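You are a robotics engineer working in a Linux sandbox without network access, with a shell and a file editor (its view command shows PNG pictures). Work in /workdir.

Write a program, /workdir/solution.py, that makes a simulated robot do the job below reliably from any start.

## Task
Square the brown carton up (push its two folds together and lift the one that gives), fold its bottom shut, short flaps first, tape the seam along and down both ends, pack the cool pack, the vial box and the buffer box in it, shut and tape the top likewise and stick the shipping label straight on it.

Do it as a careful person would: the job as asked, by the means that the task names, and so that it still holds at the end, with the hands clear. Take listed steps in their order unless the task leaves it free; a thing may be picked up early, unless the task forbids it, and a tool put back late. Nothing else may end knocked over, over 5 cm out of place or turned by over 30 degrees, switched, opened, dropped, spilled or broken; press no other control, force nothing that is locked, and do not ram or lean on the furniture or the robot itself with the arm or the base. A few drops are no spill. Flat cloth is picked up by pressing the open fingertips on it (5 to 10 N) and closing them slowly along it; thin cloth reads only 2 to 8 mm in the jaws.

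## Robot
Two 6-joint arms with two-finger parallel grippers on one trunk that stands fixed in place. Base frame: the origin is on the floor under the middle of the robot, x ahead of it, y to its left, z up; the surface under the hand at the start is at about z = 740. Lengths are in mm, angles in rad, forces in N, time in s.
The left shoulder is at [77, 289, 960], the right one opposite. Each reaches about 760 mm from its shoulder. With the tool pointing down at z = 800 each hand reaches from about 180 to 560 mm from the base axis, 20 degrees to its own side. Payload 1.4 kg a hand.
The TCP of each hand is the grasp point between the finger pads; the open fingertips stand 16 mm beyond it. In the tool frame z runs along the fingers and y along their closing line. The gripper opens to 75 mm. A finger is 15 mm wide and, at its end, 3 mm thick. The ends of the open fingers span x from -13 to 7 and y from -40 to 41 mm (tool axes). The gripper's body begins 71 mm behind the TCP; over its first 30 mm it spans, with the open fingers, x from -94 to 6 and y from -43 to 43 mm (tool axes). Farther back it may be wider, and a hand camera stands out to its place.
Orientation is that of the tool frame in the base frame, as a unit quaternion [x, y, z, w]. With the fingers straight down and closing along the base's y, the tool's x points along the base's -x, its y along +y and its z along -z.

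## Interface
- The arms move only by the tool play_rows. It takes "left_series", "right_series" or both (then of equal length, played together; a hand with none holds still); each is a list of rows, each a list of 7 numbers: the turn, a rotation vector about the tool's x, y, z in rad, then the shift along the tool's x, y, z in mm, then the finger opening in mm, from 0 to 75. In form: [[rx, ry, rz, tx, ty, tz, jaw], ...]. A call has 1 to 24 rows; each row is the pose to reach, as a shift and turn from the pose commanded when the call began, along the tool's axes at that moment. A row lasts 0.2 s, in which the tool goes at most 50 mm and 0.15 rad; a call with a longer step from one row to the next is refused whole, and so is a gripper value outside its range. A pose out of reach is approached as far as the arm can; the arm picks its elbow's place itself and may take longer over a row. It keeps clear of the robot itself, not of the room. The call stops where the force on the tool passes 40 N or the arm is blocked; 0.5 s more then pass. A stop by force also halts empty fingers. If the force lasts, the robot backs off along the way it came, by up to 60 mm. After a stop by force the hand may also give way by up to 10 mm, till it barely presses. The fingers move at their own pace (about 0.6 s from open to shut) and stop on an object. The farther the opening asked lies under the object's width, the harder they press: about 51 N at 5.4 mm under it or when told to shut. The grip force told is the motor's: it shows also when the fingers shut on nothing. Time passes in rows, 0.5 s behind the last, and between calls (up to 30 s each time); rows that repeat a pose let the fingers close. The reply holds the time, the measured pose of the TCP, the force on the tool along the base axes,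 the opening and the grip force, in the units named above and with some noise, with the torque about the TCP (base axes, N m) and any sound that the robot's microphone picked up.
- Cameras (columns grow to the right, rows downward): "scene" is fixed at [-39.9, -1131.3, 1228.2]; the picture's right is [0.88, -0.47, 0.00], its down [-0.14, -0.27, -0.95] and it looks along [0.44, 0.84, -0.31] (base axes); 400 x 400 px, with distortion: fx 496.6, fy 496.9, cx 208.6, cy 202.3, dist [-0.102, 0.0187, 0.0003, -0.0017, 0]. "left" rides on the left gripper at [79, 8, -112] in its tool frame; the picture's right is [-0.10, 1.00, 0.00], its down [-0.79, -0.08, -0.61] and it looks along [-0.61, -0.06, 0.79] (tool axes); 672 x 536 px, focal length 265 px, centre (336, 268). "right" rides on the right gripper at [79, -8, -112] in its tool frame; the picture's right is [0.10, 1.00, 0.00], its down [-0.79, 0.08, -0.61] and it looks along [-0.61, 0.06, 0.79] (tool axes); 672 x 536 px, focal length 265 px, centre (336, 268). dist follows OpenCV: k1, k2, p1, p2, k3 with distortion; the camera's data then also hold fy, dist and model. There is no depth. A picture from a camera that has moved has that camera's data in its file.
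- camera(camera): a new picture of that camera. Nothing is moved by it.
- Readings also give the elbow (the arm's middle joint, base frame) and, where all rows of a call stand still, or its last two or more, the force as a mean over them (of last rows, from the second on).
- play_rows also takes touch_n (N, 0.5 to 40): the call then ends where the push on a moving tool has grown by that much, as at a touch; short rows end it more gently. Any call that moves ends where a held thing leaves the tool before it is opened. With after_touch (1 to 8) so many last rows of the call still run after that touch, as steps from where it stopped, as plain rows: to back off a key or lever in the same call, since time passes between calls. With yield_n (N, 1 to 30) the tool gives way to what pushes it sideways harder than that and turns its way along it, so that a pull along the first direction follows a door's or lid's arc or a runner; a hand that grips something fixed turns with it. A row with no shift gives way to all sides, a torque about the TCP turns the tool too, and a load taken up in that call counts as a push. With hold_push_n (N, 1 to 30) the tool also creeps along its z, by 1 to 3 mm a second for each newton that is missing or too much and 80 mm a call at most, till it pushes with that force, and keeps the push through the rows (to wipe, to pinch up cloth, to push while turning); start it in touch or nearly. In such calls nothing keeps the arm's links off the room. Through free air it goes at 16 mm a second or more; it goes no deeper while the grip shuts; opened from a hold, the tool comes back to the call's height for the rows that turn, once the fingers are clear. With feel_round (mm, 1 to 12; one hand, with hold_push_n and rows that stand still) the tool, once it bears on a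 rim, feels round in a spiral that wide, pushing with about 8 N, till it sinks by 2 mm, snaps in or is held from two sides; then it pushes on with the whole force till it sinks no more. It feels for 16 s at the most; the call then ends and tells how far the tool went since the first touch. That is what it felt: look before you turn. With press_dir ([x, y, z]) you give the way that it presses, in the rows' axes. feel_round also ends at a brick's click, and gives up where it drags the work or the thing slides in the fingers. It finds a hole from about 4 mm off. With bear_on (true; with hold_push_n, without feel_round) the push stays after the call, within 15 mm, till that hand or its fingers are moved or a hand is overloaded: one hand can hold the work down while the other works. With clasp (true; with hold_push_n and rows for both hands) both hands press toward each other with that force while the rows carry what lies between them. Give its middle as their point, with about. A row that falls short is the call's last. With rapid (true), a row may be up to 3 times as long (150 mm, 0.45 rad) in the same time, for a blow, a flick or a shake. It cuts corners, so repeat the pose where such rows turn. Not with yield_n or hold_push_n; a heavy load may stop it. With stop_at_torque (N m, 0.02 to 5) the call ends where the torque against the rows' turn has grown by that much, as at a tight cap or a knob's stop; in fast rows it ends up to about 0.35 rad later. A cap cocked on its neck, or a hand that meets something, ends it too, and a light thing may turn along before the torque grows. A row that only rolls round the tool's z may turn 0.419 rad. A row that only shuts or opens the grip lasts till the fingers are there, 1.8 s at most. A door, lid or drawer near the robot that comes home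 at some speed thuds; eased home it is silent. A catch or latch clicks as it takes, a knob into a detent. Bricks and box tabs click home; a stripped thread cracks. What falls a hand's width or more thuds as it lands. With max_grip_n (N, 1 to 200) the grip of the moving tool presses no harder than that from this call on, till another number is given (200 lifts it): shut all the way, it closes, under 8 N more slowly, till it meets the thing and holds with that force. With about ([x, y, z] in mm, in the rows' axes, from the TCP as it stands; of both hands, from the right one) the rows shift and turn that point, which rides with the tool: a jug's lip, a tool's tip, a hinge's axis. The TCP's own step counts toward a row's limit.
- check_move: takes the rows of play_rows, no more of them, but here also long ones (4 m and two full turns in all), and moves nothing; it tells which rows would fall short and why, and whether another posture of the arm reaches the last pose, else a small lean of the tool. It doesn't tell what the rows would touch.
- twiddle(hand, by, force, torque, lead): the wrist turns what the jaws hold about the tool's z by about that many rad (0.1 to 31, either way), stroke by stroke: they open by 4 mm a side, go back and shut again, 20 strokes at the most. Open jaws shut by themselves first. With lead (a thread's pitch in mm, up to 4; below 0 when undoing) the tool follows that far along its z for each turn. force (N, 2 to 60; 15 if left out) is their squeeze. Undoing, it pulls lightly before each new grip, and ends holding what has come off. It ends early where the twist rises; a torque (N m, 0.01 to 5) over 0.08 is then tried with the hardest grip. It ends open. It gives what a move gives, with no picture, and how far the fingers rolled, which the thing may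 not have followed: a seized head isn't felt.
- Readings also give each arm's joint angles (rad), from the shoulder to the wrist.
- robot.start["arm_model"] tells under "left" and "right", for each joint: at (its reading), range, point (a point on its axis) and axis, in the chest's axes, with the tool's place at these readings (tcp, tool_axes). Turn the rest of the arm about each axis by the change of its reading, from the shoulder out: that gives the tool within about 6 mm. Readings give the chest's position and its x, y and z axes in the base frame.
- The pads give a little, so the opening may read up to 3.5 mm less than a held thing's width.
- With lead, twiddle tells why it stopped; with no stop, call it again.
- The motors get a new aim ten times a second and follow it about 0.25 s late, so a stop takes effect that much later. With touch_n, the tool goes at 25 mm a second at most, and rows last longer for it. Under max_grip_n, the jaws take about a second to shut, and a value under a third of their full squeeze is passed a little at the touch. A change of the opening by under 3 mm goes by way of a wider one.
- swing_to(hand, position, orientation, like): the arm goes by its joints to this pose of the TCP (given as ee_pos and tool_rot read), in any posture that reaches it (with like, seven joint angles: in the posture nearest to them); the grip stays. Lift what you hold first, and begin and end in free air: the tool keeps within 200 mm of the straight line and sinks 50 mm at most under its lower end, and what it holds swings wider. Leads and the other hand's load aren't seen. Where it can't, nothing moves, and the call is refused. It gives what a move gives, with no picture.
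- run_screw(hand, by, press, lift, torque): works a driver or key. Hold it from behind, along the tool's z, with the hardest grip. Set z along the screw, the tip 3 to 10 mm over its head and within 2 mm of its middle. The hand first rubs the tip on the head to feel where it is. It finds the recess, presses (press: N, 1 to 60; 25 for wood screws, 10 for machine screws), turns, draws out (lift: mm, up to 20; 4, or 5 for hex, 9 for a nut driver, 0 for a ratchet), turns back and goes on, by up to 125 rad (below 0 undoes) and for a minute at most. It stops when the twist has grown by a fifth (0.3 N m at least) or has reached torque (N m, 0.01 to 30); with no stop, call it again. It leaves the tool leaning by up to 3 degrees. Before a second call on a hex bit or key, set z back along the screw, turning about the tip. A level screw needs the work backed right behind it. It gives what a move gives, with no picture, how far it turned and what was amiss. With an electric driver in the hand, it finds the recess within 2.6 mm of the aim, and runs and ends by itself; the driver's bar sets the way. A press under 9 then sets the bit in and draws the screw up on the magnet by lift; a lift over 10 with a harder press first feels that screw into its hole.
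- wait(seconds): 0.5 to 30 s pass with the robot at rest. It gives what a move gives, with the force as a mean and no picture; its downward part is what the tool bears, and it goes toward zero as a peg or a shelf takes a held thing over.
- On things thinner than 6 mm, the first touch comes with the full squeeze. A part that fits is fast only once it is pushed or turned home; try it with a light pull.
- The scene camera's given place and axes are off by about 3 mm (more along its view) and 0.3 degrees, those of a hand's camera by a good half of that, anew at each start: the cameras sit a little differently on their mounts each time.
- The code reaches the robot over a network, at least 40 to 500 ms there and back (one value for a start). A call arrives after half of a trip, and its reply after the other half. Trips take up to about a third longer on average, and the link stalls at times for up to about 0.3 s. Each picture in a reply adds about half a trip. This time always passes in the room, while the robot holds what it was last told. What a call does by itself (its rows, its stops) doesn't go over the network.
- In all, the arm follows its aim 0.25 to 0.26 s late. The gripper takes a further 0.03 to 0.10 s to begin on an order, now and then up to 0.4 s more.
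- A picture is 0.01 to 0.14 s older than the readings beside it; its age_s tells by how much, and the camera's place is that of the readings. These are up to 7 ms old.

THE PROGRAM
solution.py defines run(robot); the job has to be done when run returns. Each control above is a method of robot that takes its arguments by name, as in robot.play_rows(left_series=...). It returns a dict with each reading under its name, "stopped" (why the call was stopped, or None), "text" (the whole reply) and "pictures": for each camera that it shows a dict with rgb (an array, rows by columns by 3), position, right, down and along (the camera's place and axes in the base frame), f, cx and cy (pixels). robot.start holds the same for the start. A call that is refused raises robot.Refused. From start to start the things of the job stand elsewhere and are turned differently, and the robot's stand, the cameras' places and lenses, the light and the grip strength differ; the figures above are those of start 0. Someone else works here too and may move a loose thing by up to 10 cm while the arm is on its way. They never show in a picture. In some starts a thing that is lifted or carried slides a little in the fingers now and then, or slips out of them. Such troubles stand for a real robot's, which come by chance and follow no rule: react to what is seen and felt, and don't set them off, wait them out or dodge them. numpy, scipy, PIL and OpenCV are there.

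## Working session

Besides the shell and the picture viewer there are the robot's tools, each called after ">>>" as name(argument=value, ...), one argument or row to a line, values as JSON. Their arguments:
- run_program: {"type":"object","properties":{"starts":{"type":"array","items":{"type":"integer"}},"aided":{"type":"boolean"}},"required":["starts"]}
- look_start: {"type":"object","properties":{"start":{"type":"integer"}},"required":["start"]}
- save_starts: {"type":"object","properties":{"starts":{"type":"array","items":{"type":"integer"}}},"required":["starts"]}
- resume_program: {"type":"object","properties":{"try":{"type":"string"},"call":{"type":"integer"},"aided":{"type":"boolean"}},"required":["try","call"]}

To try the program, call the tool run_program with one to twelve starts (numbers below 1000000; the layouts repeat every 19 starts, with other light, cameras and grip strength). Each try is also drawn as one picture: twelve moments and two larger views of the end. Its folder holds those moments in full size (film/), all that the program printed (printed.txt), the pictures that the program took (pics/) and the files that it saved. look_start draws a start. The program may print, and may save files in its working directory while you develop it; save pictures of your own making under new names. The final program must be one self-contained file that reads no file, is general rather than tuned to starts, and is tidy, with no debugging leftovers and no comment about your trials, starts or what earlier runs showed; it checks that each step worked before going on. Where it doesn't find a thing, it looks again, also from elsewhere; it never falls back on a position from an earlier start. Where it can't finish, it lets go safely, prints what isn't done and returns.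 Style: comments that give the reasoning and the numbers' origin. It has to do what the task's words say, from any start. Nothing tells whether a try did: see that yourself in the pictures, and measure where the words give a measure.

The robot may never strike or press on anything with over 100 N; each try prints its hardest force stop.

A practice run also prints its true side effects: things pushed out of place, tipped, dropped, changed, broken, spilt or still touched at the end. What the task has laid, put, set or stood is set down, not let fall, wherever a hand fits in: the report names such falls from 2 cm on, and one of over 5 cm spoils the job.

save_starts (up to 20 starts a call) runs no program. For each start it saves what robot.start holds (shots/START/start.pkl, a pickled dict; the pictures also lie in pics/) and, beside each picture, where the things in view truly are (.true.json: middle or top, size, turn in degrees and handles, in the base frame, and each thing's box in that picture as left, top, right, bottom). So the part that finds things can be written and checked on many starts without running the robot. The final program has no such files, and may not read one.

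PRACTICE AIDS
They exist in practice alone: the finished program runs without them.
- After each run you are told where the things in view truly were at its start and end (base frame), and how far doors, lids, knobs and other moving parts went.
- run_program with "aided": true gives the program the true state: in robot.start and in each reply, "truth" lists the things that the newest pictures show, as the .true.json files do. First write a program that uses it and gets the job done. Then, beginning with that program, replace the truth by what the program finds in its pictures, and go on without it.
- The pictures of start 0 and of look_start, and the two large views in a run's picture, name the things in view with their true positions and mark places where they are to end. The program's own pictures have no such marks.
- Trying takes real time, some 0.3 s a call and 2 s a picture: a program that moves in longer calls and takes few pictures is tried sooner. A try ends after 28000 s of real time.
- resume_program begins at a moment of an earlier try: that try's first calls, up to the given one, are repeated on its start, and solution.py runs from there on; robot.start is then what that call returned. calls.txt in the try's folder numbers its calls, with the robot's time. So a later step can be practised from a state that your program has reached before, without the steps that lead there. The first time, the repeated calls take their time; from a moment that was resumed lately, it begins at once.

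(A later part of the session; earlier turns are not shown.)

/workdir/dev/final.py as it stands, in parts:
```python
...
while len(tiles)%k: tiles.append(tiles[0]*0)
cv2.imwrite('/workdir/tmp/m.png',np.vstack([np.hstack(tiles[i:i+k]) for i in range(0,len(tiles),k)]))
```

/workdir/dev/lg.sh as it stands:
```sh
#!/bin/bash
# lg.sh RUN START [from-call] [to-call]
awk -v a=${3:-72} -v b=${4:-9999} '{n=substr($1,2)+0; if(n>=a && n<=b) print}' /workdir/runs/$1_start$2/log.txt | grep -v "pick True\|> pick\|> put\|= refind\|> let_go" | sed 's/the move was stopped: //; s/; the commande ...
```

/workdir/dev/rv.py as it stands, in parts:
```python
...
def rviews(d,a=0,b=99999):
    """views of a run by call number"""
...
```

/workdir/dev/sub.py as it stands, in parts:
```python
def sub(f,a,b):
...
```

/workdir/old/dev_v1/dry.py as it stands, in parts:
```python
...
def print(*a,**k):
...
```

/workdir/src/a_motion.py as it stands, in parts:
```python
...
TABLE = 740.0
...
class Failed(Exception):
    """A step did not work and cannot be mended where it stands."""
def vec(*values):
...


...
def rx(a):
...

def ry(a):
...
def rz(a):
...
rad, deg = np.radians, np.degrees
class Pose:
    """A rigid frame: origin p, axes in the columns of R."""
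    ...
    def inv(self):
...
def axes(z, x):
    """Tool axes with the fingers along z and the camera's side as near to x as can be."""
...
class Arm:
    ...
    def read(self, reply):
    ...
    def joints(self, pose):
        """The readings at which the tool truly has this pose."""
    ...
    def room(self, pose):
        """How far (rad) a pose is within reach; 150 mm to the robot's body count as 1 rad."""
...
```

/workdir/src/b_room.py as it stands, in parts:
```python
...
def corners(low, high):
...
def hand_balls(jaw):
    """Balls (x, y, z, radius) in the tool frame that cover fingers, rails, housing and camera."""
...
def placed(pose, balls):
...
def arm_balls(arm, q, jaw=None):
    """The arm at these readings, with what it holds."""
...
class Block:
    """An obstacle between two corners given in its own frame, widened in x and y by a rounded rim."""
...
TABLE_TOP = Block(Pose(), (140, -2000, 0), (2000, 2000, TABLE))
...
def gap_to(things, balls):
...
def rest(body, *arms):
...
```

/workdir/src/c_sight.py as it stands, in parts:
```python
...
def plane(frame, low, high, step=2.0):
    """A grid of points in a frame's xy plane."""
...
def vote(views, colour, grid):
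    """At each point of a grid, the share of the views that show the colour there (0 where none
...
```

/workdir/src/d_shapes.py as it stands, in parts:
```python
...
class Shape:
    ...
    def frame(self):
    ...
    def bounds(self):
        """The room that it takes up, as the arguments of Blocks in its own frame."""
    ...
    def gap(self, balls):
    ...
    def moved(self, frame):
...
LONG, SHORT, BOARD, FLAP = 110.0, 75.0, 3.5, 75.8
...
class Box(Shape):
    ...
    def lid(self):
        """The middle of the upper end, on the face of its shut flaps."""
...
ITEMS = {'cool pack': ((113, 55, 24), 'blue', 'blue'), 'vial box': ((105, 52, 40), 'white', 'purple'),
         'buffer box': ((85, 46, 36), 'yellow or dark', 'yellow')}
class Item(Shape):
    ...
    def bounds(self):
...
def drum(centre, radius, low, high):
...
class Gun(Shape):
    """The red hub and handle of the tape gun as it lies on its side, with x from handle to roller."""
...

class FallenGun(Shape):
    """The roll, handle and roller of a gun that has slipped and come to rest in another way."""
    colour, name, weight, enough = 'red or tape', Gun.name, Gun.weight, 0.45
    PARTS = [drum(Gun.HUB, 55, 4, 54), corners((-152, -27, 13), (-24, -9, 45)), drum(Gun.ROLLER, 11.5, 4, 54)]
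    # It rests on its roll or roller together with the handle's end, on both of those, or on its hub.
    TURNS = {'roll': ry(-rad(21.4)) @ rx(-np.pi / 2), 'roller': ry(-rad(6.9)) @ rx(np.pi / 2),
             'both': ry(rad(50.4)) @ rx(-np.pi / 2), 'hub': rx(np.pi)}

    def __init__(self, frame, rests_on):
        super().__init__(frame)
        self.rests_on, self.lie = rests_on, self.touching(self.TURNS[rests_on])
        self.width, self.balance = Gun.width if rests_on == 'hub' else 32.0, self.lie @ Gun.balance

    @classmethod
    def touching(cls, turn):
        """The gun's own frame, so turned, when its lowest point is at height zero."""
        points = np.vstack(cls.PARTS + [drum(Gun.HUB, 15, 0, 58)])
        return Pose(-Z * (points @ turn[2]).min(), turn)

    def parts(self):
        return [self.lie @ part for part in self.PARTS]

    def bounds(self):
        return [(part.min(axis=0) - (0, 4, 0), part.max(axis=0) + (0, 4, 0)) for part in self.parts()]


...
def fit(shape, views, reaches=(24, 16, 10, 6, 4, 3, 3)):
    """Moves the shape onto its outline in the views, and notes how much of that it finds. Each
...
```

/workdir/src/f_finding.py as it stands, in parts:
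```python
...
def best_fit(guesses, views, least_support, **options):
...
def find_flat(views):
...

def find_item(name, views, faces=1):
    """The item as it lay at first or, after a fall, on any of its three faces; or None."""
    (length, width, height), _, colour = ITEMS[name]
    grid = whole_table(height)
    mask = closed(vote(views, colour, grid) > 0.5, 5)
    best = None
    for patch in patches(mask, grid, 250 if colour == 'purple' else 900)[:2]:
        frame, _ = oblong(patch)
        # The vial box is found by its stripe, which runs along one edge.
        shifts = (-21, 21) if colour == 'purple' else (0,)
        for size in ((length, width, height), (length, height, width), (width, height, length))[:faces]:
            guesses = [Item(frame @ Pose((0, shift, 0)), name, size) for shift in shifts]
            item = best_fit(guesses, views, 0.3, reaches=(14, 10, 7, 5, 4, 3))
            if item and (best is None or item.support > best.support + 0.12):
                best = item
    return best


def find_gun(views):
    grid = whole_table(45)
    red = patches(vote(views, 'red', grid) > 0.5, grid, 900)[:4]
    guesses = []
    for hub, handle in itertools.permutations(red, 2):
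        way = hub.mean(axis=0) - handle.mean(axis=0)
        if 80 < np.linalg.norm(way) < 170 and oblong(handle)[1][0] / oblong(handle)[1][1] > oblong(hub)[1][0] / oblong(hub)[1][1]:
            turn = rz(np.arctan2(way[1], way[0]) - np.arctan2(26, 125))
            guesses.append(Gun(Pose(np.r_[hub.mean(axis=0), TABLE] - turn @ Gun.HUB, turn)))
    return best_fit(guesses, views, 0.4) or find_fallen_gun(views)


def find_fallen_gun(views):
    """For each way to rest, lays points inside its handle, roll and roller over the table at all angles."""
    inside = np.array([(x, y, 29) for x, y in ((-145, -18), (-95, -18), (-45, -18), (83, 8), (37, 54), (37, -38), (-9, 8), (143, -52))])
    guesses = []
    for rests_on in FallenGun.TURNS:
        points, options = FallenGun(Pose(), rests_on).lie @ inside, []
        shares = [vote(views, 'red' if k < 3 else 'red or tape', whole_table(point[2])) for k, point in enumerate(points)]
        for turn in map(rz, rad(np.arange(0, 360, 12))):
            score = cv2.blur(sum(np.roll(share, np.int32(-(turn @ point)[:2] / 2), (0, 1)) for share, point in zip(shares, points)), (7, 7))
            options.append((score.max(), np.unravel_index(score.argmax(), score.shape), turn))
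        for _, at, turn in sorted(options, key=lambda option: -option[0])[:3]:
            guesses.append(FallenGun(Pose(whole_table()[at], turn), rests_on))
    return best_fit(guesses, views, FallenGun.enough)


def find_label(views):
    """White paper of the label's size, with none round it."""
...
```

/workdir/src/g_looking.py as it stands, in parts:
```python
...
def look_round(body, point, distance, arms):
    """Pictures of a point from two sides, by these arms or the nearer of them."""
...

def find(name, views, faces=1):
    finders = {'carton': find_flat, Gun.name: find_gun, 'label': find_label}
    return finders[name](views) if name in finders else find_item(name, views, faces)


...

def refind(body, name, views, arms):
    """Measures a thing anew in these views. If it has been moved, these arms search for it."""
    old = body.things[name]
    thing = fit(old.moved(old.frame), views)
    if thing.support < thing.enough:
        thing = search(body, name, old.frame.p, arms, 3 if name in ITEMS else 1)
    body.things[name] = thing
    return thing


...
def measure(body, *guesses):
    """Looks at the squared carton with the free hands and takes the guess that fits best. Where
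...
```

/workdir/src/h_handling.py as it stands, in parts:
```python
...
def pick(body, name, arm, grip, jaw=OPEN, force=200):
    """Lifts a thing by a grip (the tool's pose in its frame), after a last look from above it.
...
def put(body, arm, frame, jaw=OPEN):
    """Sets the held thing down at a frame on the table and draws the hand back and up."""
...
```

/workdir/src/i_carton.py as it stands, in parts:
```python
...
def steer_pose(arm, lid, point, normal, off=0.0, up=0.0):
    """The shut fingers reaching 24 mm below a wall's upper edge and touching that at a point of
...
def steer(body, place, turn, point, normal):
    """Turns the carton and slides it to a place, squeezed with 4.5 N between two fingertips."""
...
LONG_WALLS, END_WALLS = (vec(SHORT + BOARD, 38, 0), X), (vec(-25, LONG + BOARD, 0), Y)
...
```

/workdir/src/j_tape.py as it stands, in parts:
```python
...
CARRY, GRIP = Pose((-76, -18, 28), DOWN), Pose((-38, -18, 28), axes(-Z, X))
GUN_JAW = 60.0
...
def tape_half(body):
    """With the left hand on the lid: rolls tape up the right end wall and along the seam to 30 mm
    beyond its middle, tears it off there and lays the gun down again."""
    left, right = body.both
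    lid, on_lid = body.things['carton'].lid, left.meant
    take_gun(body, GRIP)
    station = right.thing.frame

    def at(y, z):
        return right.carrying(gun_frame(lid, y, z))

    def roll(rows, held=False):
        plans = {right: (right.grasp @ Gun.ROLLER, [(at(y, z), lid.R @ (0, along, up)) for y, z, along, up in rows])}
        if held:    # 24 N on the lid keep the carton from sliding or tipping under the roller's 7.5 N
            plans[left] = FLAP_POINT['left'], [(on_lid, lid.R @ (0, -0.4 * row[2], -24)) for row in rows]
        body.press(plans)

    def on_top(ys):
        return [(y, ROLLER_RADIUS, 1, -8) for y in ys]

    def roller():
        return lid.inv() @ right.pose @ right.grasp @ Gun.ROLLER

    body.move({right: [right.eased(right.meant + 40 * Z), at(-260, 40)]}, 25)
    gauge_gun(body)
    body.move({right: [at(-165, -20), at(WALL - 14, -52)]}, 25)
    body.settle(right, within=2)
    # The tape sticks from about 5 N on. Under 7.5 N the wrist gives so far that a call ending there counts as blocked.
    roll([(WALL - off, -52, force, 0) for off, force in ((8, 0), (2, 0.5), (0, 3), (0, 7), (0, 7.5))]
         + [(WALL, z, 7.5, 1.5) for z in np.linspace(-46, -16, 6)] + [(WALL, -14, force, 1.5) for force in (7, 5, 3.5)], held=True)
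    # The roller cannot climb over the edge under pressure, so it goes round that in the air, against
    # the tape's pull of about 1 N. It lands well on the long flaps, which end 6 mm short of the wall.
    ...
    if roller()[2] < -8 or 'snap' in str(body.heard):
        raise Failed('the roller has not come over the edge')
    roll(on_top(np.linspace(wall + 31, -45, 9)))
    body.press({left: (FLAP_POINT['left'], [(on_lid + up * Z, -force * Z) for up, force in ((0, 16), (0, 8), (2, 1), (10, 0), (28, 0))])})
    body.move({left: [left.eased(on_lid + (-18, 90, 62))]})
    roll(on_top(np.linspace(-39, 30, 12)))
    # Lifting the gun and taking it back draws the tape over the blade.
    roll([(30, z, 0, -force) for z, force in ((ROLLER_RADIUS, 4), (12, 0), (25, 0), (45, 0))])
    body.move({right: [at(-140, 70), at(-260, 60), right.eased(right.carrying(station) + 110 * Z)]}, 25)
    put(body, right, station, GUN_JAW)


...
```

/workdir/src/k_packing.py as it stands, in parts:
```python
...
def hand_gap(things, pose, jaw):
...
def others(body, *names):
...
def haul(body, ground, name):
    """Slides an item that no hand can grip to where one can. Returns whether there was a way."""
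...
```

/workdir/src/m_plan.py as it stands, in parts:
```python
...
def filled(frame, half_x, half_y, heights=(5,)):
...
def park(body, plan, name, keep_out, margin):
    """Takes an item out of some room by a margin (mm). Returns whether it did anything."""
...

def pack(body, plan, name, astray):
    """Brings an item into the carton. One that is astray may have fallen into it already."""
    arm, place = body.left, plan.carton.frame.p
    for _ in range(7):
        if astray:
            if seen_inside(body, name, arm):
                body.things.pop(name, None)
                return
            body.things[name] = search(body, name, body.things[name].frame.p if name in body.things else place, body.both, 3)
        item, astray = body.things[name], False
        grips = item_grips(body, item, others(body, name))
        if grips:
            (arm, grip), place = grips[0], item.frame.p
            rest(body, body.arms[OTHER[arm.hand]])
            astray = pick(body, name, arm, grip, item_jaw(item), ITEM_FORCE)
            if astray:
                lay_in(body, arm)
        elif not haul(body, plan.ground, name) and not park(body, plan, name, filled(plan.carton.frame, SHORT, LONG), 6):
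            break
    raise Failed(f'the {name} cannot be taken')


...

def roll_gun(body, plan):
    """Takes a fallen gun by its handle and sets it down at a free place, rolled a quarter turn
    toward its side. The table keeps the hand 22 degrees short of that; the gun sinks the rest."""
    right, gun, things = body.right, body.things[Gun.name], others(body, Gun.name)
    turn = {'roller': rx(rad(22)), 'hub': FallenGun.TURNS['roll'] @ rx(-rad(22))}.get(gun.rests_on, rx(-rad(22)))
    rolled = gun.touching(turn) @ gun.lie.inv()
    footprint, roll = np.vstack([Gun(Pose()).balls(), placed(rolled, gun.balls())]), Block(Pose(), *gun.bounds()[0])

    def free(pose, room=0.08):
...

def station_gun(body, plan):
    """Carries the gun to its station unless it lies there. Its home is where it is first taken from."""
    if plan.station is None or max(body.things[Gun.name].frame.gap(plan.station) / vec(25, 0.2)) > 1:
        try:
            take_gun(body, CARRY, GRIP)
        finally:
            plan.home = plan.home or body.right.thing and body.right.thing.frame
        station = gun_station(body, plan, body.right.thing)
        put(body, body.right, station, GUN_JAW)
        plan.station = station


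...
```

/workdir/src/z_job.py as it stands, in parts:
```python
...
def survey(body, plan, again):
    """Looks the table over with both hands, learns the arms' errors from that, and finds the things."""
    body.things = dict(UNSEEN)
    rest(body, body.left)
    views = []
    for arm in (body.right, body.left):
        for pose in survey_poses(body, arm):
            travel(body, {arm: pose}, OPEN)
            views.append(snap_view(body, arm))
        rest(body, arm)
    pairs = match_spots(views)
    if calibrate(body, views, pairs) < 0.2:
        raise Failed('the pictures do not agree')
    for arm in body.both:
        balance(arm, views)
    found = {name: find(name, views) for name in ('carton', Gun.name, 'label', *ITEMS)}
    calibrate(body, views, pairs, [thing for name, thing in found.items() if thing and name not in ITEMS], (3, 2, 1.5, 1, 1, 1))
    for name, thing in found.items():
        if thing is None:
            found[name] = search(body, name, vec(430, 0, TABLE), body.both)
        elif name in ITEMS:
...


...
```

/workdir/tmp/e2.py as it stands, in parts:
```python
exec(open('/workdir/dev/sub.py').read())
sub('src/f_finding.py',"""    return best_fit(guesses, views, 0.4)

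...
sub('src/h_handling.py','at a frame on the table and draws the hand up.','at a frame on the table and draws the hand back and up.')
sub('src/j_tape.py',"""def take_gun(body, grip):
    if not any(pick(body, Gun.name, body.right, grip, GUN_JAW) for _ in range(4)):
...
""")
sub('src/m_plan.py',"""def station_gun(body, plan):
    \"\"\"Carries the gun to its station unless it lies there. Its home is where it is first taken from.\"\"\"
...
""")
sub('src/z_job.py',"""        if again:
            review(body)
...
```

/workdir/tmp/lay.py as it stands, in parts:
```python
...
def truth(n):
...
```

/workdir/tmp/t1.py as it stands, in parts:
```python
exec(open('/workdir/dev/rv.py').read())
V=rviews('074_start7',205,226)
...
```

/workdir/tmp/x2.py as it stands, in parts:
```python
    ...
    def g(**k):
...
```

```bash
cd /workdir && cat dev/rv.py; dev/lg.sh 082 50 286 320 | cut -c1-190;  dev/lg.sh 082 50 480 600 | cut -c1-190 | head -20; dev/lg.sh 082 44 470 520 | cut -c1-170 | head -14; cat > tmp/t30.py <<'EOF'
exec(open('/workdir/dev/rv.py').read())
ims=[]
for a in sys.argv[1:]:
    d,n=a.split(':'); vs=rviews(d,int(n),int(n)+4); v=vs[0]; im=cv2.resize(np.ascontiguousarray(v.rgb[:360,66:606,::-1]),(450,300)); im=np.clip(im*(120/im.mean()),0,255).astype(np.uint8); cv2.putText(im,a[4:],(4,16),0,.55,(0,0,255),2); ims.append(im)
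while len(ims)%3: ims.append(ims[0]*0)
cv2.imwrite('/workdir/tmp/m.png',np.vstack([np.hstack(ims[i:i+3]) for i in range(0,len(ims),3)]))
EOF
python3 tmp/t30.py 082_start50:299 082_start50:301 082_start44:476 082_start44:478 082_start55:303 082_start55:305
```

```text
exec(open('/workdir/dev/data.py').read())
def rviews(d,a=0,b=99999):
    """views of a run by call number"""
    S=pickle.load(open(f'/workdir/runs/{d}/views.pkl','rb'))
    files=[f for f in sorted(glob.glob(f'/workdir/runs/{d}/pics/*.png'),key=lambda f:int(os.path.basename(f).split('_')[0])) if '/000_' not in f]
    files=files[len(files)-len(S):] if len(files)>=len(S) else None
    out={}
    for s,f in zip(S,files):
        if a<=s['n']<=b:
            assert s['hand'] in f
            arm=Arm.__new__(Arm); arm.hand=s['hand']; arm.side=SIDE[arm.hand]; arm.errors=ArmErrors(arm.hand); arm.errors.x=s['x']; arm.white=s['white']
            v=View.__new__(View); v.arm=arm; v.rgb=np.array(Image.open(f).convert('RGB')); v.f=s['f']; v.q=s['q']; v.lean=s['lean']; v.weight=s['weight']; v.tones={}
            v.hidden=cv2.imdecode(s['hidden'],0)>0; v.update(); v.truth=s['truth']; v.things=pickle.loads(s['things']); v.n=s['n']; out[s['n']]=v
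    return out
def true_box(T,stance):
    l,r=(vec(*T[f'brown carton {k} wall']['centre']) for k in('left','right')); d=l-r
    yaw=wrap(np.arctan2(d[1],d[0])-np.pi/2,np.pi); m=(l+r)/2
    return Box(Pose((*m[:2],TABLE),rz(yaw)),stance)
def rstate(d,n):
    S=[pickle.loads(s) for s in pickle.load(open(f'/workdir/runs/{d}/states.pkl','rb')).values()]
    s=min(S,key=lambda s:abs(s['n']-n)); b=Body.__new__(Body); b.arms=s['arms']; b.both=b.left,b.right=tuple(b.arms.values()); b.things=s['things']; b.heard=[]
    return b,s
def synth(b,arm,pose):
    v=View.__new__(View); v.arm=arm; v.f=265.; v.q=arm.joints(pose); v.lean=np.zeros(6); v.weight=arm.weight(v.q); v.update(); arm.width=75; v.hidden=v.robot_mask(b); return v
def info(v,shape):
    solids=shape.solids(); blend,pixels,normals=outline(v,solids); count=len(shape.x)
    if not len(pixels): return np.zeros((count,count)),0
    points=blend@np.vstack(solids); local=(points-v.pose.p)@v.pose.R
    bp=np.c_[normals,-(normals*local[:,:2]).sum(axis=1)/local[:,2]]@v.pose.R.T*v.f/local[:,2:]
    S=np.c_[(bp*(blend@shape.slopes())).sum(axis=2).T,np.cross(bp,points-v.pose.p)/1000,-bp]
    B=S.T@S*0.1
    sh=np.linalg.solve(B[count:,count:]+np.diag([1/36]*3+[1/4]*3),B[count:,:count]).T
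    return B[:count,:count]-sh@B[count:,:count],len(pixels)
#286 t504 heard rip, rip
#288 t509 heard snap, thud
#288 t509 INJECT tape gun [395.6, -167.7, 1185.6] 0.0
#290 t511 FAILED injected play:434 < move:438 < tape_half:2161 < seal:2244 < seal_bottom:2835
#298 t523 = measure (from 292) stilts [392.1 85.7] -1.3° s0.90 sk -0.1 fl [90. 90. 58. 91.] | err [0.6 0.7 0.5] -0.5° walls 89.6 b 95,94,90,90 t 0,0,0,1
#298 t523 > recover_gun 
#298 t523 > search tape gun [ 418. -181.8 740. ] 
#318 t566 FAILED the tape gun is not to be seen search:1504 < recover_gun:2699 < seal_bottom:2832
#480 t950 > search tape gun [ 410.9 -496.9 740. ] 1
#484 t956 = search hub [ 404.5 -495.3] 130.9° s0.45 | true {'centre': [407.0, -494.0, 767.0], 'yaw': 132.0, 'tilt': 176}
#484 t956 = pick False
#484 t956 FAILED the tape gun cannot be taken take_gun:2088 < station_gun:2710 < return_gun:2884
#485 t960 > recover_gun 
#485 t960 > search tape gun [ 404.5 -495.3 739.9] 
#489 t964 = search hub [ 405.2 -495.4] 131.0° s0.46 | true {'centre': [407.0, -494.0, 767.0], 'yaw': 132.0, 'tilt': 176}
#489 t964 > search tape gun [ 405.2 -495.4 739.9] 
#506 t1000 FAILED the tape gun is not to be seen search:1504 < recover_gun:2699 < return_gun:2878
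#508 t1009 > recover_gun 
#508 t1009 > search tape gun [ 405.2 -495.4 739.9] 
#512 t1013 = search hub [ 405.2 -495.8] 130.9° s0.46 | true {'centre': [407.0, -494.0, 767.0], 'yaw': 132.0, 'tilt': 176}
#512 t1013 > search tape gun [ 405.2 -495.8 739.9] 
#516 t1020 = search hub [ 405.1 -495.4] 131.2° s0.45 | true {'centre': [407.0, -494.0, 767.0], 'yaw': 132.0, 'tilt': 176}
#516 t1020 > roll_gun 
#523 t1028 confirm tape gun s0.59 [0.1 1.1] s0.59 [0.1 1.1] || true {'centre': [407.0, -
#536 t1050 > search tape gun [ 400. -420. 740.] 
#540 t1058 = search roll [ 394.8 -419.5] -112.0° s0.64 | true {'centre': [423.0, -429.0, 789.0], 'yaw': -112.0, 'tilt': 90}
#540 t1058 > search tape gun [ 394.8 -419.5 739.7] 
#544 t1065 = search roll [ 395.3 -418.9] -112.0° s0.64 | true {'centre': [423.0, -429.0, 789.0], 'yaw': -112.0, 'tilt': 90}
#475 t892 = search [ 385.8 -454.8] 61.1° s0.42 | err [-6.2 -1.8] 2.1°
#475 t892 > search tape gun [ 385.8 -454.8 740. ] 
#479 t898 = search [ 385.3 -454.4] 60.9° s0.40 | err [-6.7 -1.4] 1.9°
#481 t903 > search tape gun [ 385.3 -454.4 740.1] 1
#489 t917 = search [ 385.6 -454.8] 61.0° s0.42 | err [-6.4 -1.8] 2.0°
#492 t922 MOVED tape gun s0.42 [-5.8 4.6] s0.41 [-5.6 4.5] || err [-6.4 -1.8] 2.0°
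#494 t925 = pick False
#496 t926 > search tape gun [ 385.6 -454.8 740. ] 1
#500 t932 = search [ 385.4 -454.3] 61.0° s0.40 | err [-6.6 -1.3] 2.0°
#505 t939 MOVED tape gun s0.40 [-5.1 3.7] s0.41 [-5.3 3.8] || err [-6.6 -1.3] 2.0°
#507 t942 = pick False
#509 t943 > search tape gun [ 385.4 -454.3 740.1] 1
#513 t949 = search [ 385.4 -454.3] 60.9° s0.40 | err [-6.6 -1.3] 1.9°
#518 t957 MOVED tape gun s0.40 [-5.2 3.1] s0.41 [-5.6 3.3] || err [-6.6 -1.3] 1.9°Traceback (most recent call last):
  File "/workdir/tmp/t30.py", line 4, in <module>
    d,n=a.split(':'); vs=rviews(d,int(n),int(n)+4); v=vs[0]; im=cv2.resize(np.ascontiguousarray(v.rgb[:360,66:606,::-1]),(450,300)); im=np.clip(im*(120/im.mean()),0,255).astype(np.uint8); cv2.putText(im,a[4:],(4,16),0,.55,(0,0,255),2); ims.append(im)
                                                      ~~^^^
KeyError: 0
```

```bash
cd /workdir && sed -i 's/v=vs\[0\]/v=vs[min(vs)]/' tmp/t30.py && rm -f tmp/m.png && python3 tmp/t30.py 082_start50:486 082_start50:488 082_start44:476 082_start44:478 082_start55:303 082_start55:305
```

```text
(no output)
```

View /workdir/tmp/m.png

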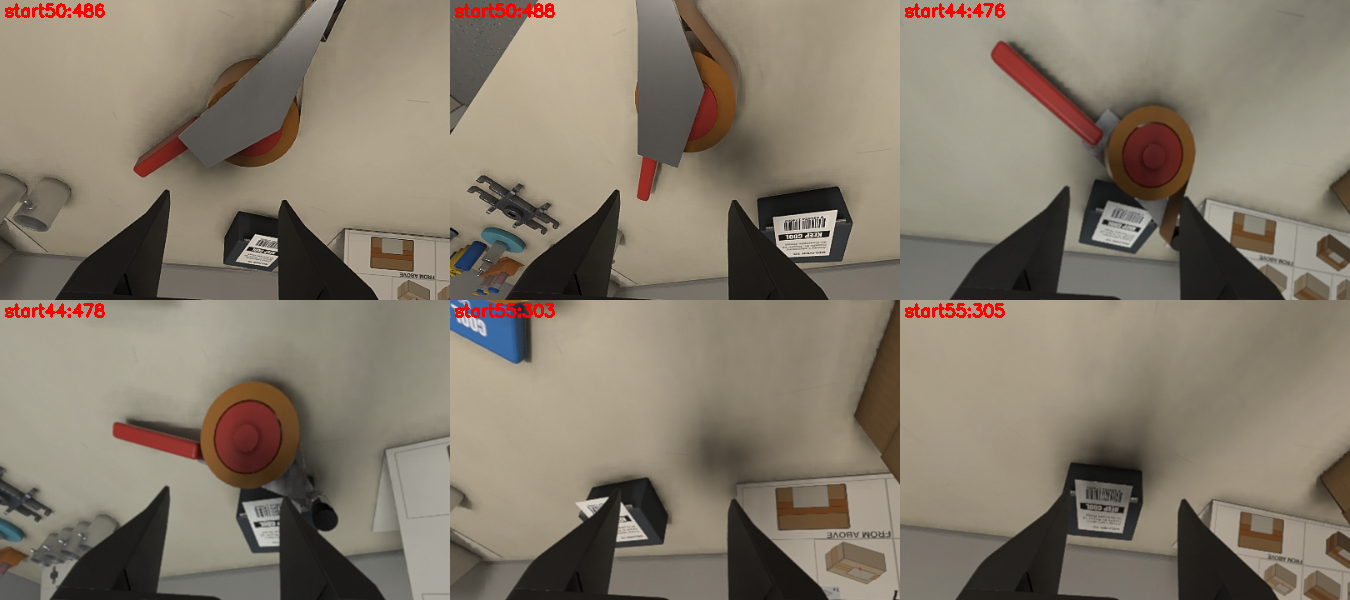

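```bash
cd /workdir && sed -n '/^class Shape/,/^class Flat/p' src/d_shapes.py; sed -n '/^def whole_table/,/^def [a-u]/p;/^def vote/,/^$/p' src/c_sight.py | head -30; grep -n "red" src/c_sight.py; sed -n '/def sample/,/^$/p' src/c_sight.py
```

```text
class Shape:
    """Convex solids of one colour whose place follows from the parameters x: x, y, yaw, the
    height over the nominal one, and any more that a kind of shape adds."""
    colour = 'card'
    enough = 0.6    # the share of its outline that has to be found
    blocks = None, []       # the bounds, and the parameters for which they were worked out

    def __init__(self, frame, *more):
        self.x = np.r_[frame.p[:2], frame.yaw, 0.0, more]
        self.spread = np.r_[30, 30, 0.3, 0.3, [0.3] * len(more)]
        self.support = 0.0      # the share of its outline that the last fit found in the pictures

    @property
    def frame(self):
        return Pose((*self.x[:2], TABLE + self.x[3]), rz(self.x[2]))

    def parts(self):
        raise NotImplementedError

    def solids(self):
        frame = self.frame
        return [frame @ part for part in self.parts()]

    def slopes(self):
        """The derivatives of the solids' corners by each parameter."""
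        here, other, slopes = np.vstack(self.solids()), copy.copy(self), []
        for step in np.eye(len(self.x)) / 1000:
            other.x = self.x + step
            slopes.append(1000 * (np.vstack(other.solids()) - here))
        return np.array(slopes)

    def bounds(self):
        """The room that it takes up, as the arguments of Blocks in its own frame."""
        points = np.vstack(self.parts())
        return [(points.min(axis=0), points.max(axis=0))]

    def gaps(self, balls):
        if not np.array_equal(self.x, self.blocks[0]):
            self.blocks = self.x.copy(), [Block(self.frame, *bound) for bound in self.bounds()]
        return np.min([block.gaps(balls) for block in self.blocks[1]], axis=0)

    def gap(self, balls):
        return self.gaps(balls).min()

    def balls(self):
        return np.vstack([Block(Pose(), *bound).balls() for bound in self.bounds()])

    def moved(self, frame):
        other = copy.copy(self)
        other.x = np.r_[frame.p[:2], frame.yaw, frame.p[2] - TABLE, self.x[4:]]
        return other


# The carton: 220 x 150 x 101 mm inside, of 3.5 mm board. Its long flaps hinge 50.7 mm from the
# middle plane and its short ones 47 mm, so that they lie under the long ones; all are 76 mm long.
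LONG, SHORT, BOARD, FLAP = 110.0, 75.0, 3.5, 75.8
LONG_HINGE, SHORT_HINGE = 50.7, 47.0
LEFT_FOLD, RIGHT_FOLD = 111.5, -261.5
SHUT = (np.pi / 2,) * 4


class Flat(Shape):
def whole_table(height=0.0):
    return plane(Pose((0, 0, TABLE + height)), (130, -760), (800, 720))


def vote(views, colour, grid):
def vote(views, colour, grid):
    """At each point of a grid, the share of the views that show the colour there (0 where none
    """At each point of a grid, the share of the views that show the colour there (0 where none
    sees it). Near views count more."""
    sees it). Near views count more."""
    total, count = np.zeros((2,) + grid.shape[:2], np.float32)
    total, count = np.zeros((2,) + grid.shape[:2], np.float32)
    for view in views:
    for view in views:
        sure, seen = view.sample(view.tone(colour)[0], grid)
        sure, seen = view.sample(view.tone(colour)[0], grid)
        down, along = (np.float32(((line - view.pose.p) ** 2).sum(axis=1)) for line in (grid[:, 0], grid[0]))
        down, along = (np.float32(((line - view.pose.p) ** 2).sum(axis=1)) for line in (grid[:, 0], grid[0]))
        weight = seen / np.add.outer(down - down[0], along)
        weight = seen / np.add.outer(down - down[0], along)
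        total, count = total + sure * weight, count + weight
        total, count = total + sure * weight, count + weight
    return total / 255 / np.maximum(count, 1e-12)
    return total / 255 / np.maximum(count, 1e-12)



def balance(arm, views):
10:    return functools.reduce(np.minimum, images)
13:# Colours as r = log(red / green), b = log(blue / green) and v = log(green), less those of the
15:# (0.18, -0.22), tape (0.38, -0.65), the gun's red (1.0, 0), the cool pack (-0.55, 0.52), the
20:    'red': (lambda r, b, v: least((r + 0.7 * b - 0.15) / 0.3, (r - b - 0.1) / 0.3), (0.5, -1, 0.5)),
21:    'red or tape': (lambda r, b, v: np.maximum(COLOURS['red'][0](r, b, v), COLOURS['tape'][0](r, b, v)), (1, -0.6, -0.4)),
86:            red, green, blue = (cv2.GaussianBlur(np.float32(plane), (0, 0), 0.7) / float(white) + float(6 / white)
89:            self.tones[name] = (np.uint8(255 * np.clip(sure(np.log(red / green), np.log(blue / green), np.log(green)), 0, 1)),
90:                                np.int16(2000 * (mix[0] * red + mix[1] * green + mix[2] * blue)))
    def sample(self, image, grid):
        """The image's values at the points of a plane's grid, and whether each of them is in sight."""
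        local = self.pose.R.T @ np.column_stack([grid[0, 1] - grid[0, 0], grid[1, 0] - grid[0, 0], grid[0, 0] - self.pose.p])
        lens, size = np.array([[self.f, 0, CENTRE[0]], [0, self.f, CENTRE[1]], [0, 0, 1]]), grid.shape[1::-1]
        values, free = (cv2.warpPerspective(source, lens @ local, size, flags=cv2.WARP_INVERSE_MAP | cv2.INTER_LINEAR)
                        for source in (image, np.uint8(~self.hidden)))
        return values, (free > 0) & (np.add.outer(np.arange(size[1]) * local[2, 1] + local[2, 2], np.arange(size[0]) * local[2, 0]) > 20)
```

```bash
cd /workdir && cat > tmp/e1.py <<'EOF'
exec(open('dev/sub.py').read())
def between(f,a,b,new):
    s=open(f).read(); i=s.index(a); j=s.index(b,i); open(f,'w').write(s[:i]+new+s[j:])
between('src/d_shapes.py','class FallenGun','    @classmethod','''class FallenGun(Shape):
    """The roll, handle and roller of a gun that has slipped. Two more parameters are its pitch
    and roll, in case it leans on something."""
    colour, name, weight, enough = 'red or tape', Gun.name, Gun.weight, 0.33     # its side plate may hide half of it
    PARTS = [drum(Gun.HUB, 55, 4, 54), corners((-152, -27, 13), (-24, -9, 45)), drum(Gun.ROLLER, 11.5, 4, 54)]
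    # It rests on its side, on its roll or roller together with the handle's end, on both of those, or on its hub.
    TURNS = {'side': np.eye(3), 'roll': ry(-rad(21.4)) @ rx(-np.pi / 2), 'roller': ry(-rad(6.9)) @ rx(np.pi / 2),
             'both': ry(rad(50.4)) @ rx(-np.pi / 2), 'hub': rx(np.pi)}

    def __init__(self, frame, rests_on):
        super().__init__(frame, 0.0, 0.0)
        self.spread[4:] = 0.003
        self.rests_on, self.level = rests_on, self.touching(self.TURNS[rests_on])
        self.width, self.balance = Gun.width if rests_on in ('side', 'hub') else 32.0, self.level @ Gun.balance

    @property
    def lie(self):
        """The gun's own frame, told in this shape's."""
        return Pose(self.level.p, ry(self.x[4]) @ rx(self.x[5]) @ self.level.R)

''')
f='src/f_finding.py'
sub(f,'def find_item(name, views, faces=1):','def find_item(name, views, fallen):')
sub(f,'(width, height, length))[:faces]:','(width, height, length))[:3 if fallen else 1]:')
sub(f,'def find_gun(views):','def find_gun(views, fallen):')
sub(f,'    return best_fit(guesses, views, 0.4) or find_fallen_gun(views)\n','''    if fallen:
        return best_fit(guesses, views, 0.7) or find_fallen_gun(views)
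    return best_fit(guesses, views, 0.4)


def fit_fallen_gun(guess, views):
    """It is taken to lean on something only where that fits clearly better."""
    level = fit(guess, views)
    tilted = level.moved(level.frame)
    tilted.spread = np.r_[level.spread[:3], 25, 0.25, 0.25]
    fit(tilted, views).spread = level.spread
    return tilted if tilted.support > level.support + 0.12 and tilted.x[3] > -8 else level
''')
sub(f,'''    return best_fit(guesses, views, FallenGun.enough)
''','''    guns = [fit_fallen_gun(guess, views) for guess in guesses]
    # Tape on the carton has the roll's colour, but nothing else has the handle's.
    guns = [gun for gun in guns if gun.support > gun.enough
            and vote(views, 'red', plane(gun.frame @ gun.lie @ Pose(inside[1]), (-40, -2), (41, 3))).mean() > 0.45]
    return max(guns, key=lambda gun: gun.support, default=None)
''')
f='src/g_looking.py'
between(f,'def find(name','def refind','''def find(name, views, fallen=False):
    if name in ITEMS:
        return find_item(name, views, fallen)
    return find_gun(views, fallen) if name == Gun.name else find_flat(views) if name == 'carton' else find_label(views)


def search(body, name, near, arms, fallen=True):
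    """Looks for a thing round a point, then along the table's middle and along its near edge."""
    ys = sorted((-520, -200, 120, 400), key=lambda y: abs(y - near[1]))
    for place in [near] + [vec(x, y, TABLE) for pair in (ys[:2], ys[2:]) for x in (450, 260) for y in pair]:
        views = look_round(body, place, 330, arms)
        thing = find(name, views, fallen) if views else None
        if thing:
            return thing
    raise Failed(f'the {name} is not to be seen')


''')
sub(f,"old.frame.p, arms, 3 if name in ITEMS else 1)","old.frame.p, arms)")
sub('src/z_job.py',"search(body, name, vec(430, 0, TABLE), body.both)","search(body, name, vec(430, 0, TABLE), body.both, fallen=False)")
f='src/m_plan.py'
sub(f,"else place, body.both, 3)","else place, body.both)")
sub(f,'''        elif not haul(body, plan.ground, name) and not park(body, plan, name, filled(plan.carton.frame, SHORT, LONG), 6):
''','''        elif not (haul(body, plan.ground, name) or park(body, plan, name, filled(plan.carton.frame, SHORT, LONG), 6)
                  or shift_carton(body, item)):
''')
sub(f,'''def pack(body, plan, name, astray):''','''def shift_carton(body, thing):
    """Slides the standing carton away from a thing that has fallen too near to it for any grip.
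    Returns whether it did."""
    box = body.things['carton']
    if not isinstance(box, Box) or box.stance.startswith('lying') or box.gap(placed(thing.frame, thing.balls())) > 70:
        return False
    goal = box.moved(box.frame + 55 * np.sign(box.frame.p[1] - thing.frame.p[1]) * Y)
    if (abs(goal.frame.p[1]) > 135 or gap_to(others(body, 'carton', thing.name), placed(goal.frame, goal.balls())) < 0
            or min(hand_gap([thing], steer_pose(arm, box.lid, *END_WALLS, 15), 0) for arm in body.both) < 0):
        return False
    steer(body, goal.frame.p, 0, *END_WALLS)
    measure(body, goal)
    return True


def pack(body, plan, name, astray):''')
between(f,'def roll_gun','def station_gun','''def free_for_gun(body, pose, room=0.08):
    """Whether the right hand gets to this pose at the gun without touching anything else."""
    right = body.right
    return (min(right.room(pose), right.room(pose + 25 * Z)) > room
            and gap_to([TABLE_TOP, *others(body, Gun.name)], arm_balls(right, right.joints(pose), GUN_JAW)[4:]) > 1)


def roll_gun(body, plan, gun):
    """Takes a fallen gun by its handle and sets it down at a free place, rolled a quarter turn
    toward its side. The table keeps the hand 22 degrees short of that; the gun sinks the rest.
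    Returns whether there was a way."""
    right, things, lying = body.right, others(body, Gun.name), Gun(Pose())
    turns = {'side': np.eye(3), 'roller': rx(rad(22)), 'hub': FallenGun.TURNS['roll'] @ rx(-rad(22))}
    rolled = gun.touching(turns.get(gun.rests_on, rx(-rad(22))))
    footprint, roll = np.vstack([lying.balls(), placed(rolled, lying.balls())]), Block(Pose(), *lying.bounds()[0])

    def merit(place):
        balls = placed(place, footprint)
        return min(gap_to(things, balls), plan.ground.gap(balls) + 5, 30) - 0.03 * np.linalg.norm(place.p - (400, -430, TABLE))

    # The nearer the grip is to the roll, the less the gun's weight twists it; but the side plate begins at -45 mm.
    grips = [Pose((x, -18, 29), gun.level.R.T @ ry(rad(lean)) @ axes(-Z, side * X))
             for x, side in ((-64, 1), (-82, 1), (-86, -1), (-102, 1), (-102, -1)) for lean in (0, -12, -25, 12, 25, 38, 50)]
    grips = [grip for grip in grips if abs(grip.R[0, 2]) < np.sin(rad(35)) and roll.gap(placed(grip, hand_balls(GUN_JAW))) > 5]
    rolling = [grip for grip in grips if TABLE_TOP.gap(placed(rolled @ grip + TABLE * Z, hand_balls(GUN_JAW))) > 1]
    places = sorted((Pose((x, y, TABLE), rz(rad(yaw))) for x in range(240, 561, 40) for y in range(-580, -259, 40)
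                     for yaw in range(0, 360, 20)), key=merit, reverse=True)
    places = list(itertools.takewhile(lambda place: merit(place) > 3, places))
    # Where no grip for rolling is in reach, the gun is first turned so that one is.
    for lie, now, then in ((rolled, rolling, (CARRY, GRIP)), (gun.level, grips, [gun.level @ grip for grip in rolling])):
        for place, grip in itertools.product(places, [grip for grip in now if free_for_gun(body, gun.frame @ gun.lie @ grip)]):
            if free_for_gun(body, place @ lie @ grip) and any(free_for_gun(body, place @ later, 0.2) for later in then):
                body.things[Gun.name] = gun
                if pick(body, Gun.name, right, gun.lie @ grip, GUN_JAW):
                    put(body, right, place @ lie @ gun.lie.inv(), GUN_JAW)
                    body.things[Gun.name] = FallenGun(place, gun.rests_on)
                return True
    return False


def recover_gun(body, plan):
    """Looks for the gun from afar, in case it has slipped, and gets it to lie on its side, ready to be taken."""
    for _ in range(7):
        for _ in range(2):      # the second time with the cameras aimed right at it
            gun = body.things[Gun.name] = search(body, Gun.name, body.things[Gun.name].frame.p, [body.right])
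        if isinstance(gun, Gun):
            if plan.home is None or any(free_for_gun(body, gun.frame @ grip, 0.02) for grip in (CARRY, GRIP)):
                return
            gun = FallenGun(gun.frame, 'side')
        if not (roll_gun(body, plan, gun) or shift_carton(body, gun)):
            break
    raise Failed('the tape gun has fallen where it cannot be picked up')


''')
f='src/j_tape.py'
sub(f,'''    station = right.thing.frame

''','''    station, aside = right.thing.frame, TABLE + 143 - lid.p[2]      # low, in case it slips, but over the feeder

''')
sub(f,'at(-260, 40)]','at(-260, aside)]')
sub(f,'at(-260, 60),','at(-260, aside + 20),')
EOF
python3 tmp/e1.py; python3 dev/unused.py; cat > tmp/t31.py <<'EOF'
exec(open('/workdir/dev/rv.py').read())
import time
for a in sys.argv[1:]:
    d,n=a.split(':'); vs=list(rviews(d,int(n)-3,int(n)).values()); t=time.time(); g=find_gun(vs,True); T=[v.truth.get('red tape gun') for v in vs]
    T=next(({k:t.get(k) for k in('centre','yaw','tilt')} for t in T if t),None)
    if isinstance(g,FallenGun): print(a,len(vs),g.rests_on,'s%.2f'%g.support,(g.frame@g.lie@(0,0,29)).round(),deg(g.x[[2,4,5]]).round(),T,'%.1fs'%(time.time()-t))
    else: print(a,len(vs),g and g.support,T)
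EOF
timeout 500 python3 tmp/t31.py 082_start44:{277,281,475,479,489} 082_start50:{302,306,310,484,489,540,544} 082_start45:{349,353,357} 082_start54:{611,615} 082_start51:{642,646} 082_start43:654
```

```text
unused local survey {'plan', 'again'}
unused local turn_over {'again'}
unused local label_carton {'again'}
unused def run
undefined set()
longest 151 lines 2973
082_start44:277 2 hub s0.46 [ 380. -522.  769.] [70. -0. -0.] {'centre': [377.0, -518.0, 767.0], 'yaw': 73.0, 'tilt': 176} 2.8s
082_start44:281 2 hub s0.56 [ 381. -523.  763.] [72. -2. -3.] {'centre': [377.0, -518.0, 767.0], 'yaw': 73.0, 'tilt': 176} 2.7s
082_start44:475 2 side s0.60 [ 392. -456.  778.] [ 59.  -9. -13.] {'centre': [392.0, -453.0, 788.0], 'yaw': 59.0, 'tilt': 39} 2.6s
082_start44:479 2 side s0.86 [ 393. -455.  782.] [ 59. -12. -27.] {'centre': [392.0, -453.0, 788.0], 'yaw': 59.0, 'tilt': 39} 2.8s
082_start44:489 2 side s0.62 [ 392. -456.  778.] [ 59.  -9. -14.] {'centre': [392.0, -453.0, 788.0], 'yaw': 59.0, 'tilt': 39} 3.1s
082_start50:302 2 None None
082_start50:306 2 None None
082_start50:310 2 hub s0.43 [ 406. -495.  769.] [131.  -0.  -0.] {'centre': [407.0, -494.0, 767.0], 'yaw': 132.0, 'tilt': 176} 2.9s
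082_start50:484 2 hub s0.45 [ 405. -495.  769.] [131.  -0.  -0.] {'centre': [407.0, -494.0, 767.0], 'yaw': 132.0, 'tilt': 176} 2.9s
082_start50:489 2 hub s0.47 [ 405. -496.  769.] [131.  -0.  -0.] {'centre': [407.0, -494.0, 767.0], 'yaw': 132.0, 'tilt': 176} 2.7s
082_start50:540 2 roll s0.64 [ 422. -430.  789.] [-112.    0.    0.] {'centre': [423.0, -429.0, 789.0], 'yaw': -112.0, 'tilt': 90} 2.6s
082_start50:544 2 roll s0.65 [ 428. -432.  780.] [-111.    2.   -6.] {'centre': [423.0, -429.0, 789.0], 'yaw': -112.0, 'tilt': 90} 2.9s
082_start45:349 2 None None
082_start45:353 2 None None
082_start45:357 2 None None
082_start54:611 2 None None
082_start54:615 2 None None
082_start51:642 2 roll s0.64 [ 354. -473.  783.] [78.  0. -5.] {'centre': [351.0, -474.0, 789.0], 'yaw': 81.0, 'tilt': 90} 2.8s
082_start51:646 2 roll s0.56 [ 355. -472.  789.] [79. -0. -0.] {'centre': [351.0, -474.0, 789.0], 'yaw': 81.0, 'tilt': 90} 2.9s
082_start43:654 2 0.927536231884058 {'centre': [387.0, -469.0, 769.0], 'yaw': 52.0, 'tilt': 0}
```

```bash
cd /workdir; ls; ls src bak dev tmp | head -120; wc -l src/*.py
```

```text
__pycache__
bak
dev
old
pics
runs
shots
solution.py
src
start0
tmp
bak:
solution_081.py
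src_078
src_079
src_081

dev:
__pycache__
calls.py
crop.py
data.py
devlib.py
dry.py
final.py
harness.py
lg.sh
lib.py
mk.sh
mont.py
rv.py
sub.py
unused.py

src:
a_motion.py
b_room.py
c_sight.py
d_shapes.py
e_calibration.py
f_finding.py
g_looking.py
h_handling.py
i_carton.py
j_tape.py
k_packing.py
l_label.py
m_plan.py
z_job.py

tmp:
P_0.pkl
P_1.pkl
P_11.pkl
P_14.pkl
P_18.pkl
P_2.pkl
P_3.pkl
P_4.pkl
P_5.pkl
P_6.pkl
P_7.pkl
P_8.pkl
W_0.pkl
W_1.pkl
W_11.pkl
W_14.pkl
W_18.pkl
W_2.pkl
W_3.pkl
W_4.pkl
W_5.pkl
W_6.pkl
W_7.pkl
W_8.pkl
__pycache__
a.png
all.py
all_left.png
all_right.png
all_scene.png
b.png
cal_3.pkl
cal_7.pkl
des.pkl
draw.py
dry_0.txt
dry_1.txt
dry_11.txt
dry_14.txt
dry_18.txt
dry_2.txt
dry_3.txt
dry_4.txt
dry_5.txt
dry_6.txt
dry_7.txt
dry_8.txt
e1.py
e2.py
e3.py
e4.py
e5.py
g.png
guard.py
guard2.py
guard3.py
guard4.py
guard_fit.pkl
lay.py
lay2.py
log.pkl
m.png
m1.png
m2.png
max_left.png
max_right.png
o.png
o1.txt
o2.txt
o_145.png
o_611.png
ov.py
ov2.py
p1.py
p2.py
p3.py
probe1.py
probe2.py
r1.py
r2.py
   484 src/a_motion.py
   183 src/b_room.py
   167 src/c_sight.py
   303 src/d_shapes.py
   120 src/e_calibration.py
   213 src/f_finding.py
   155 src/g_looking.py
   106 src/h_handling.py
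   354 src/i_carton.py
   183 src/j_tape.py
   116 src/k_packing.py
   114 src/l_label.py
   308 src/m_plan.py
   167 src/z_job.py
  2973 total
```

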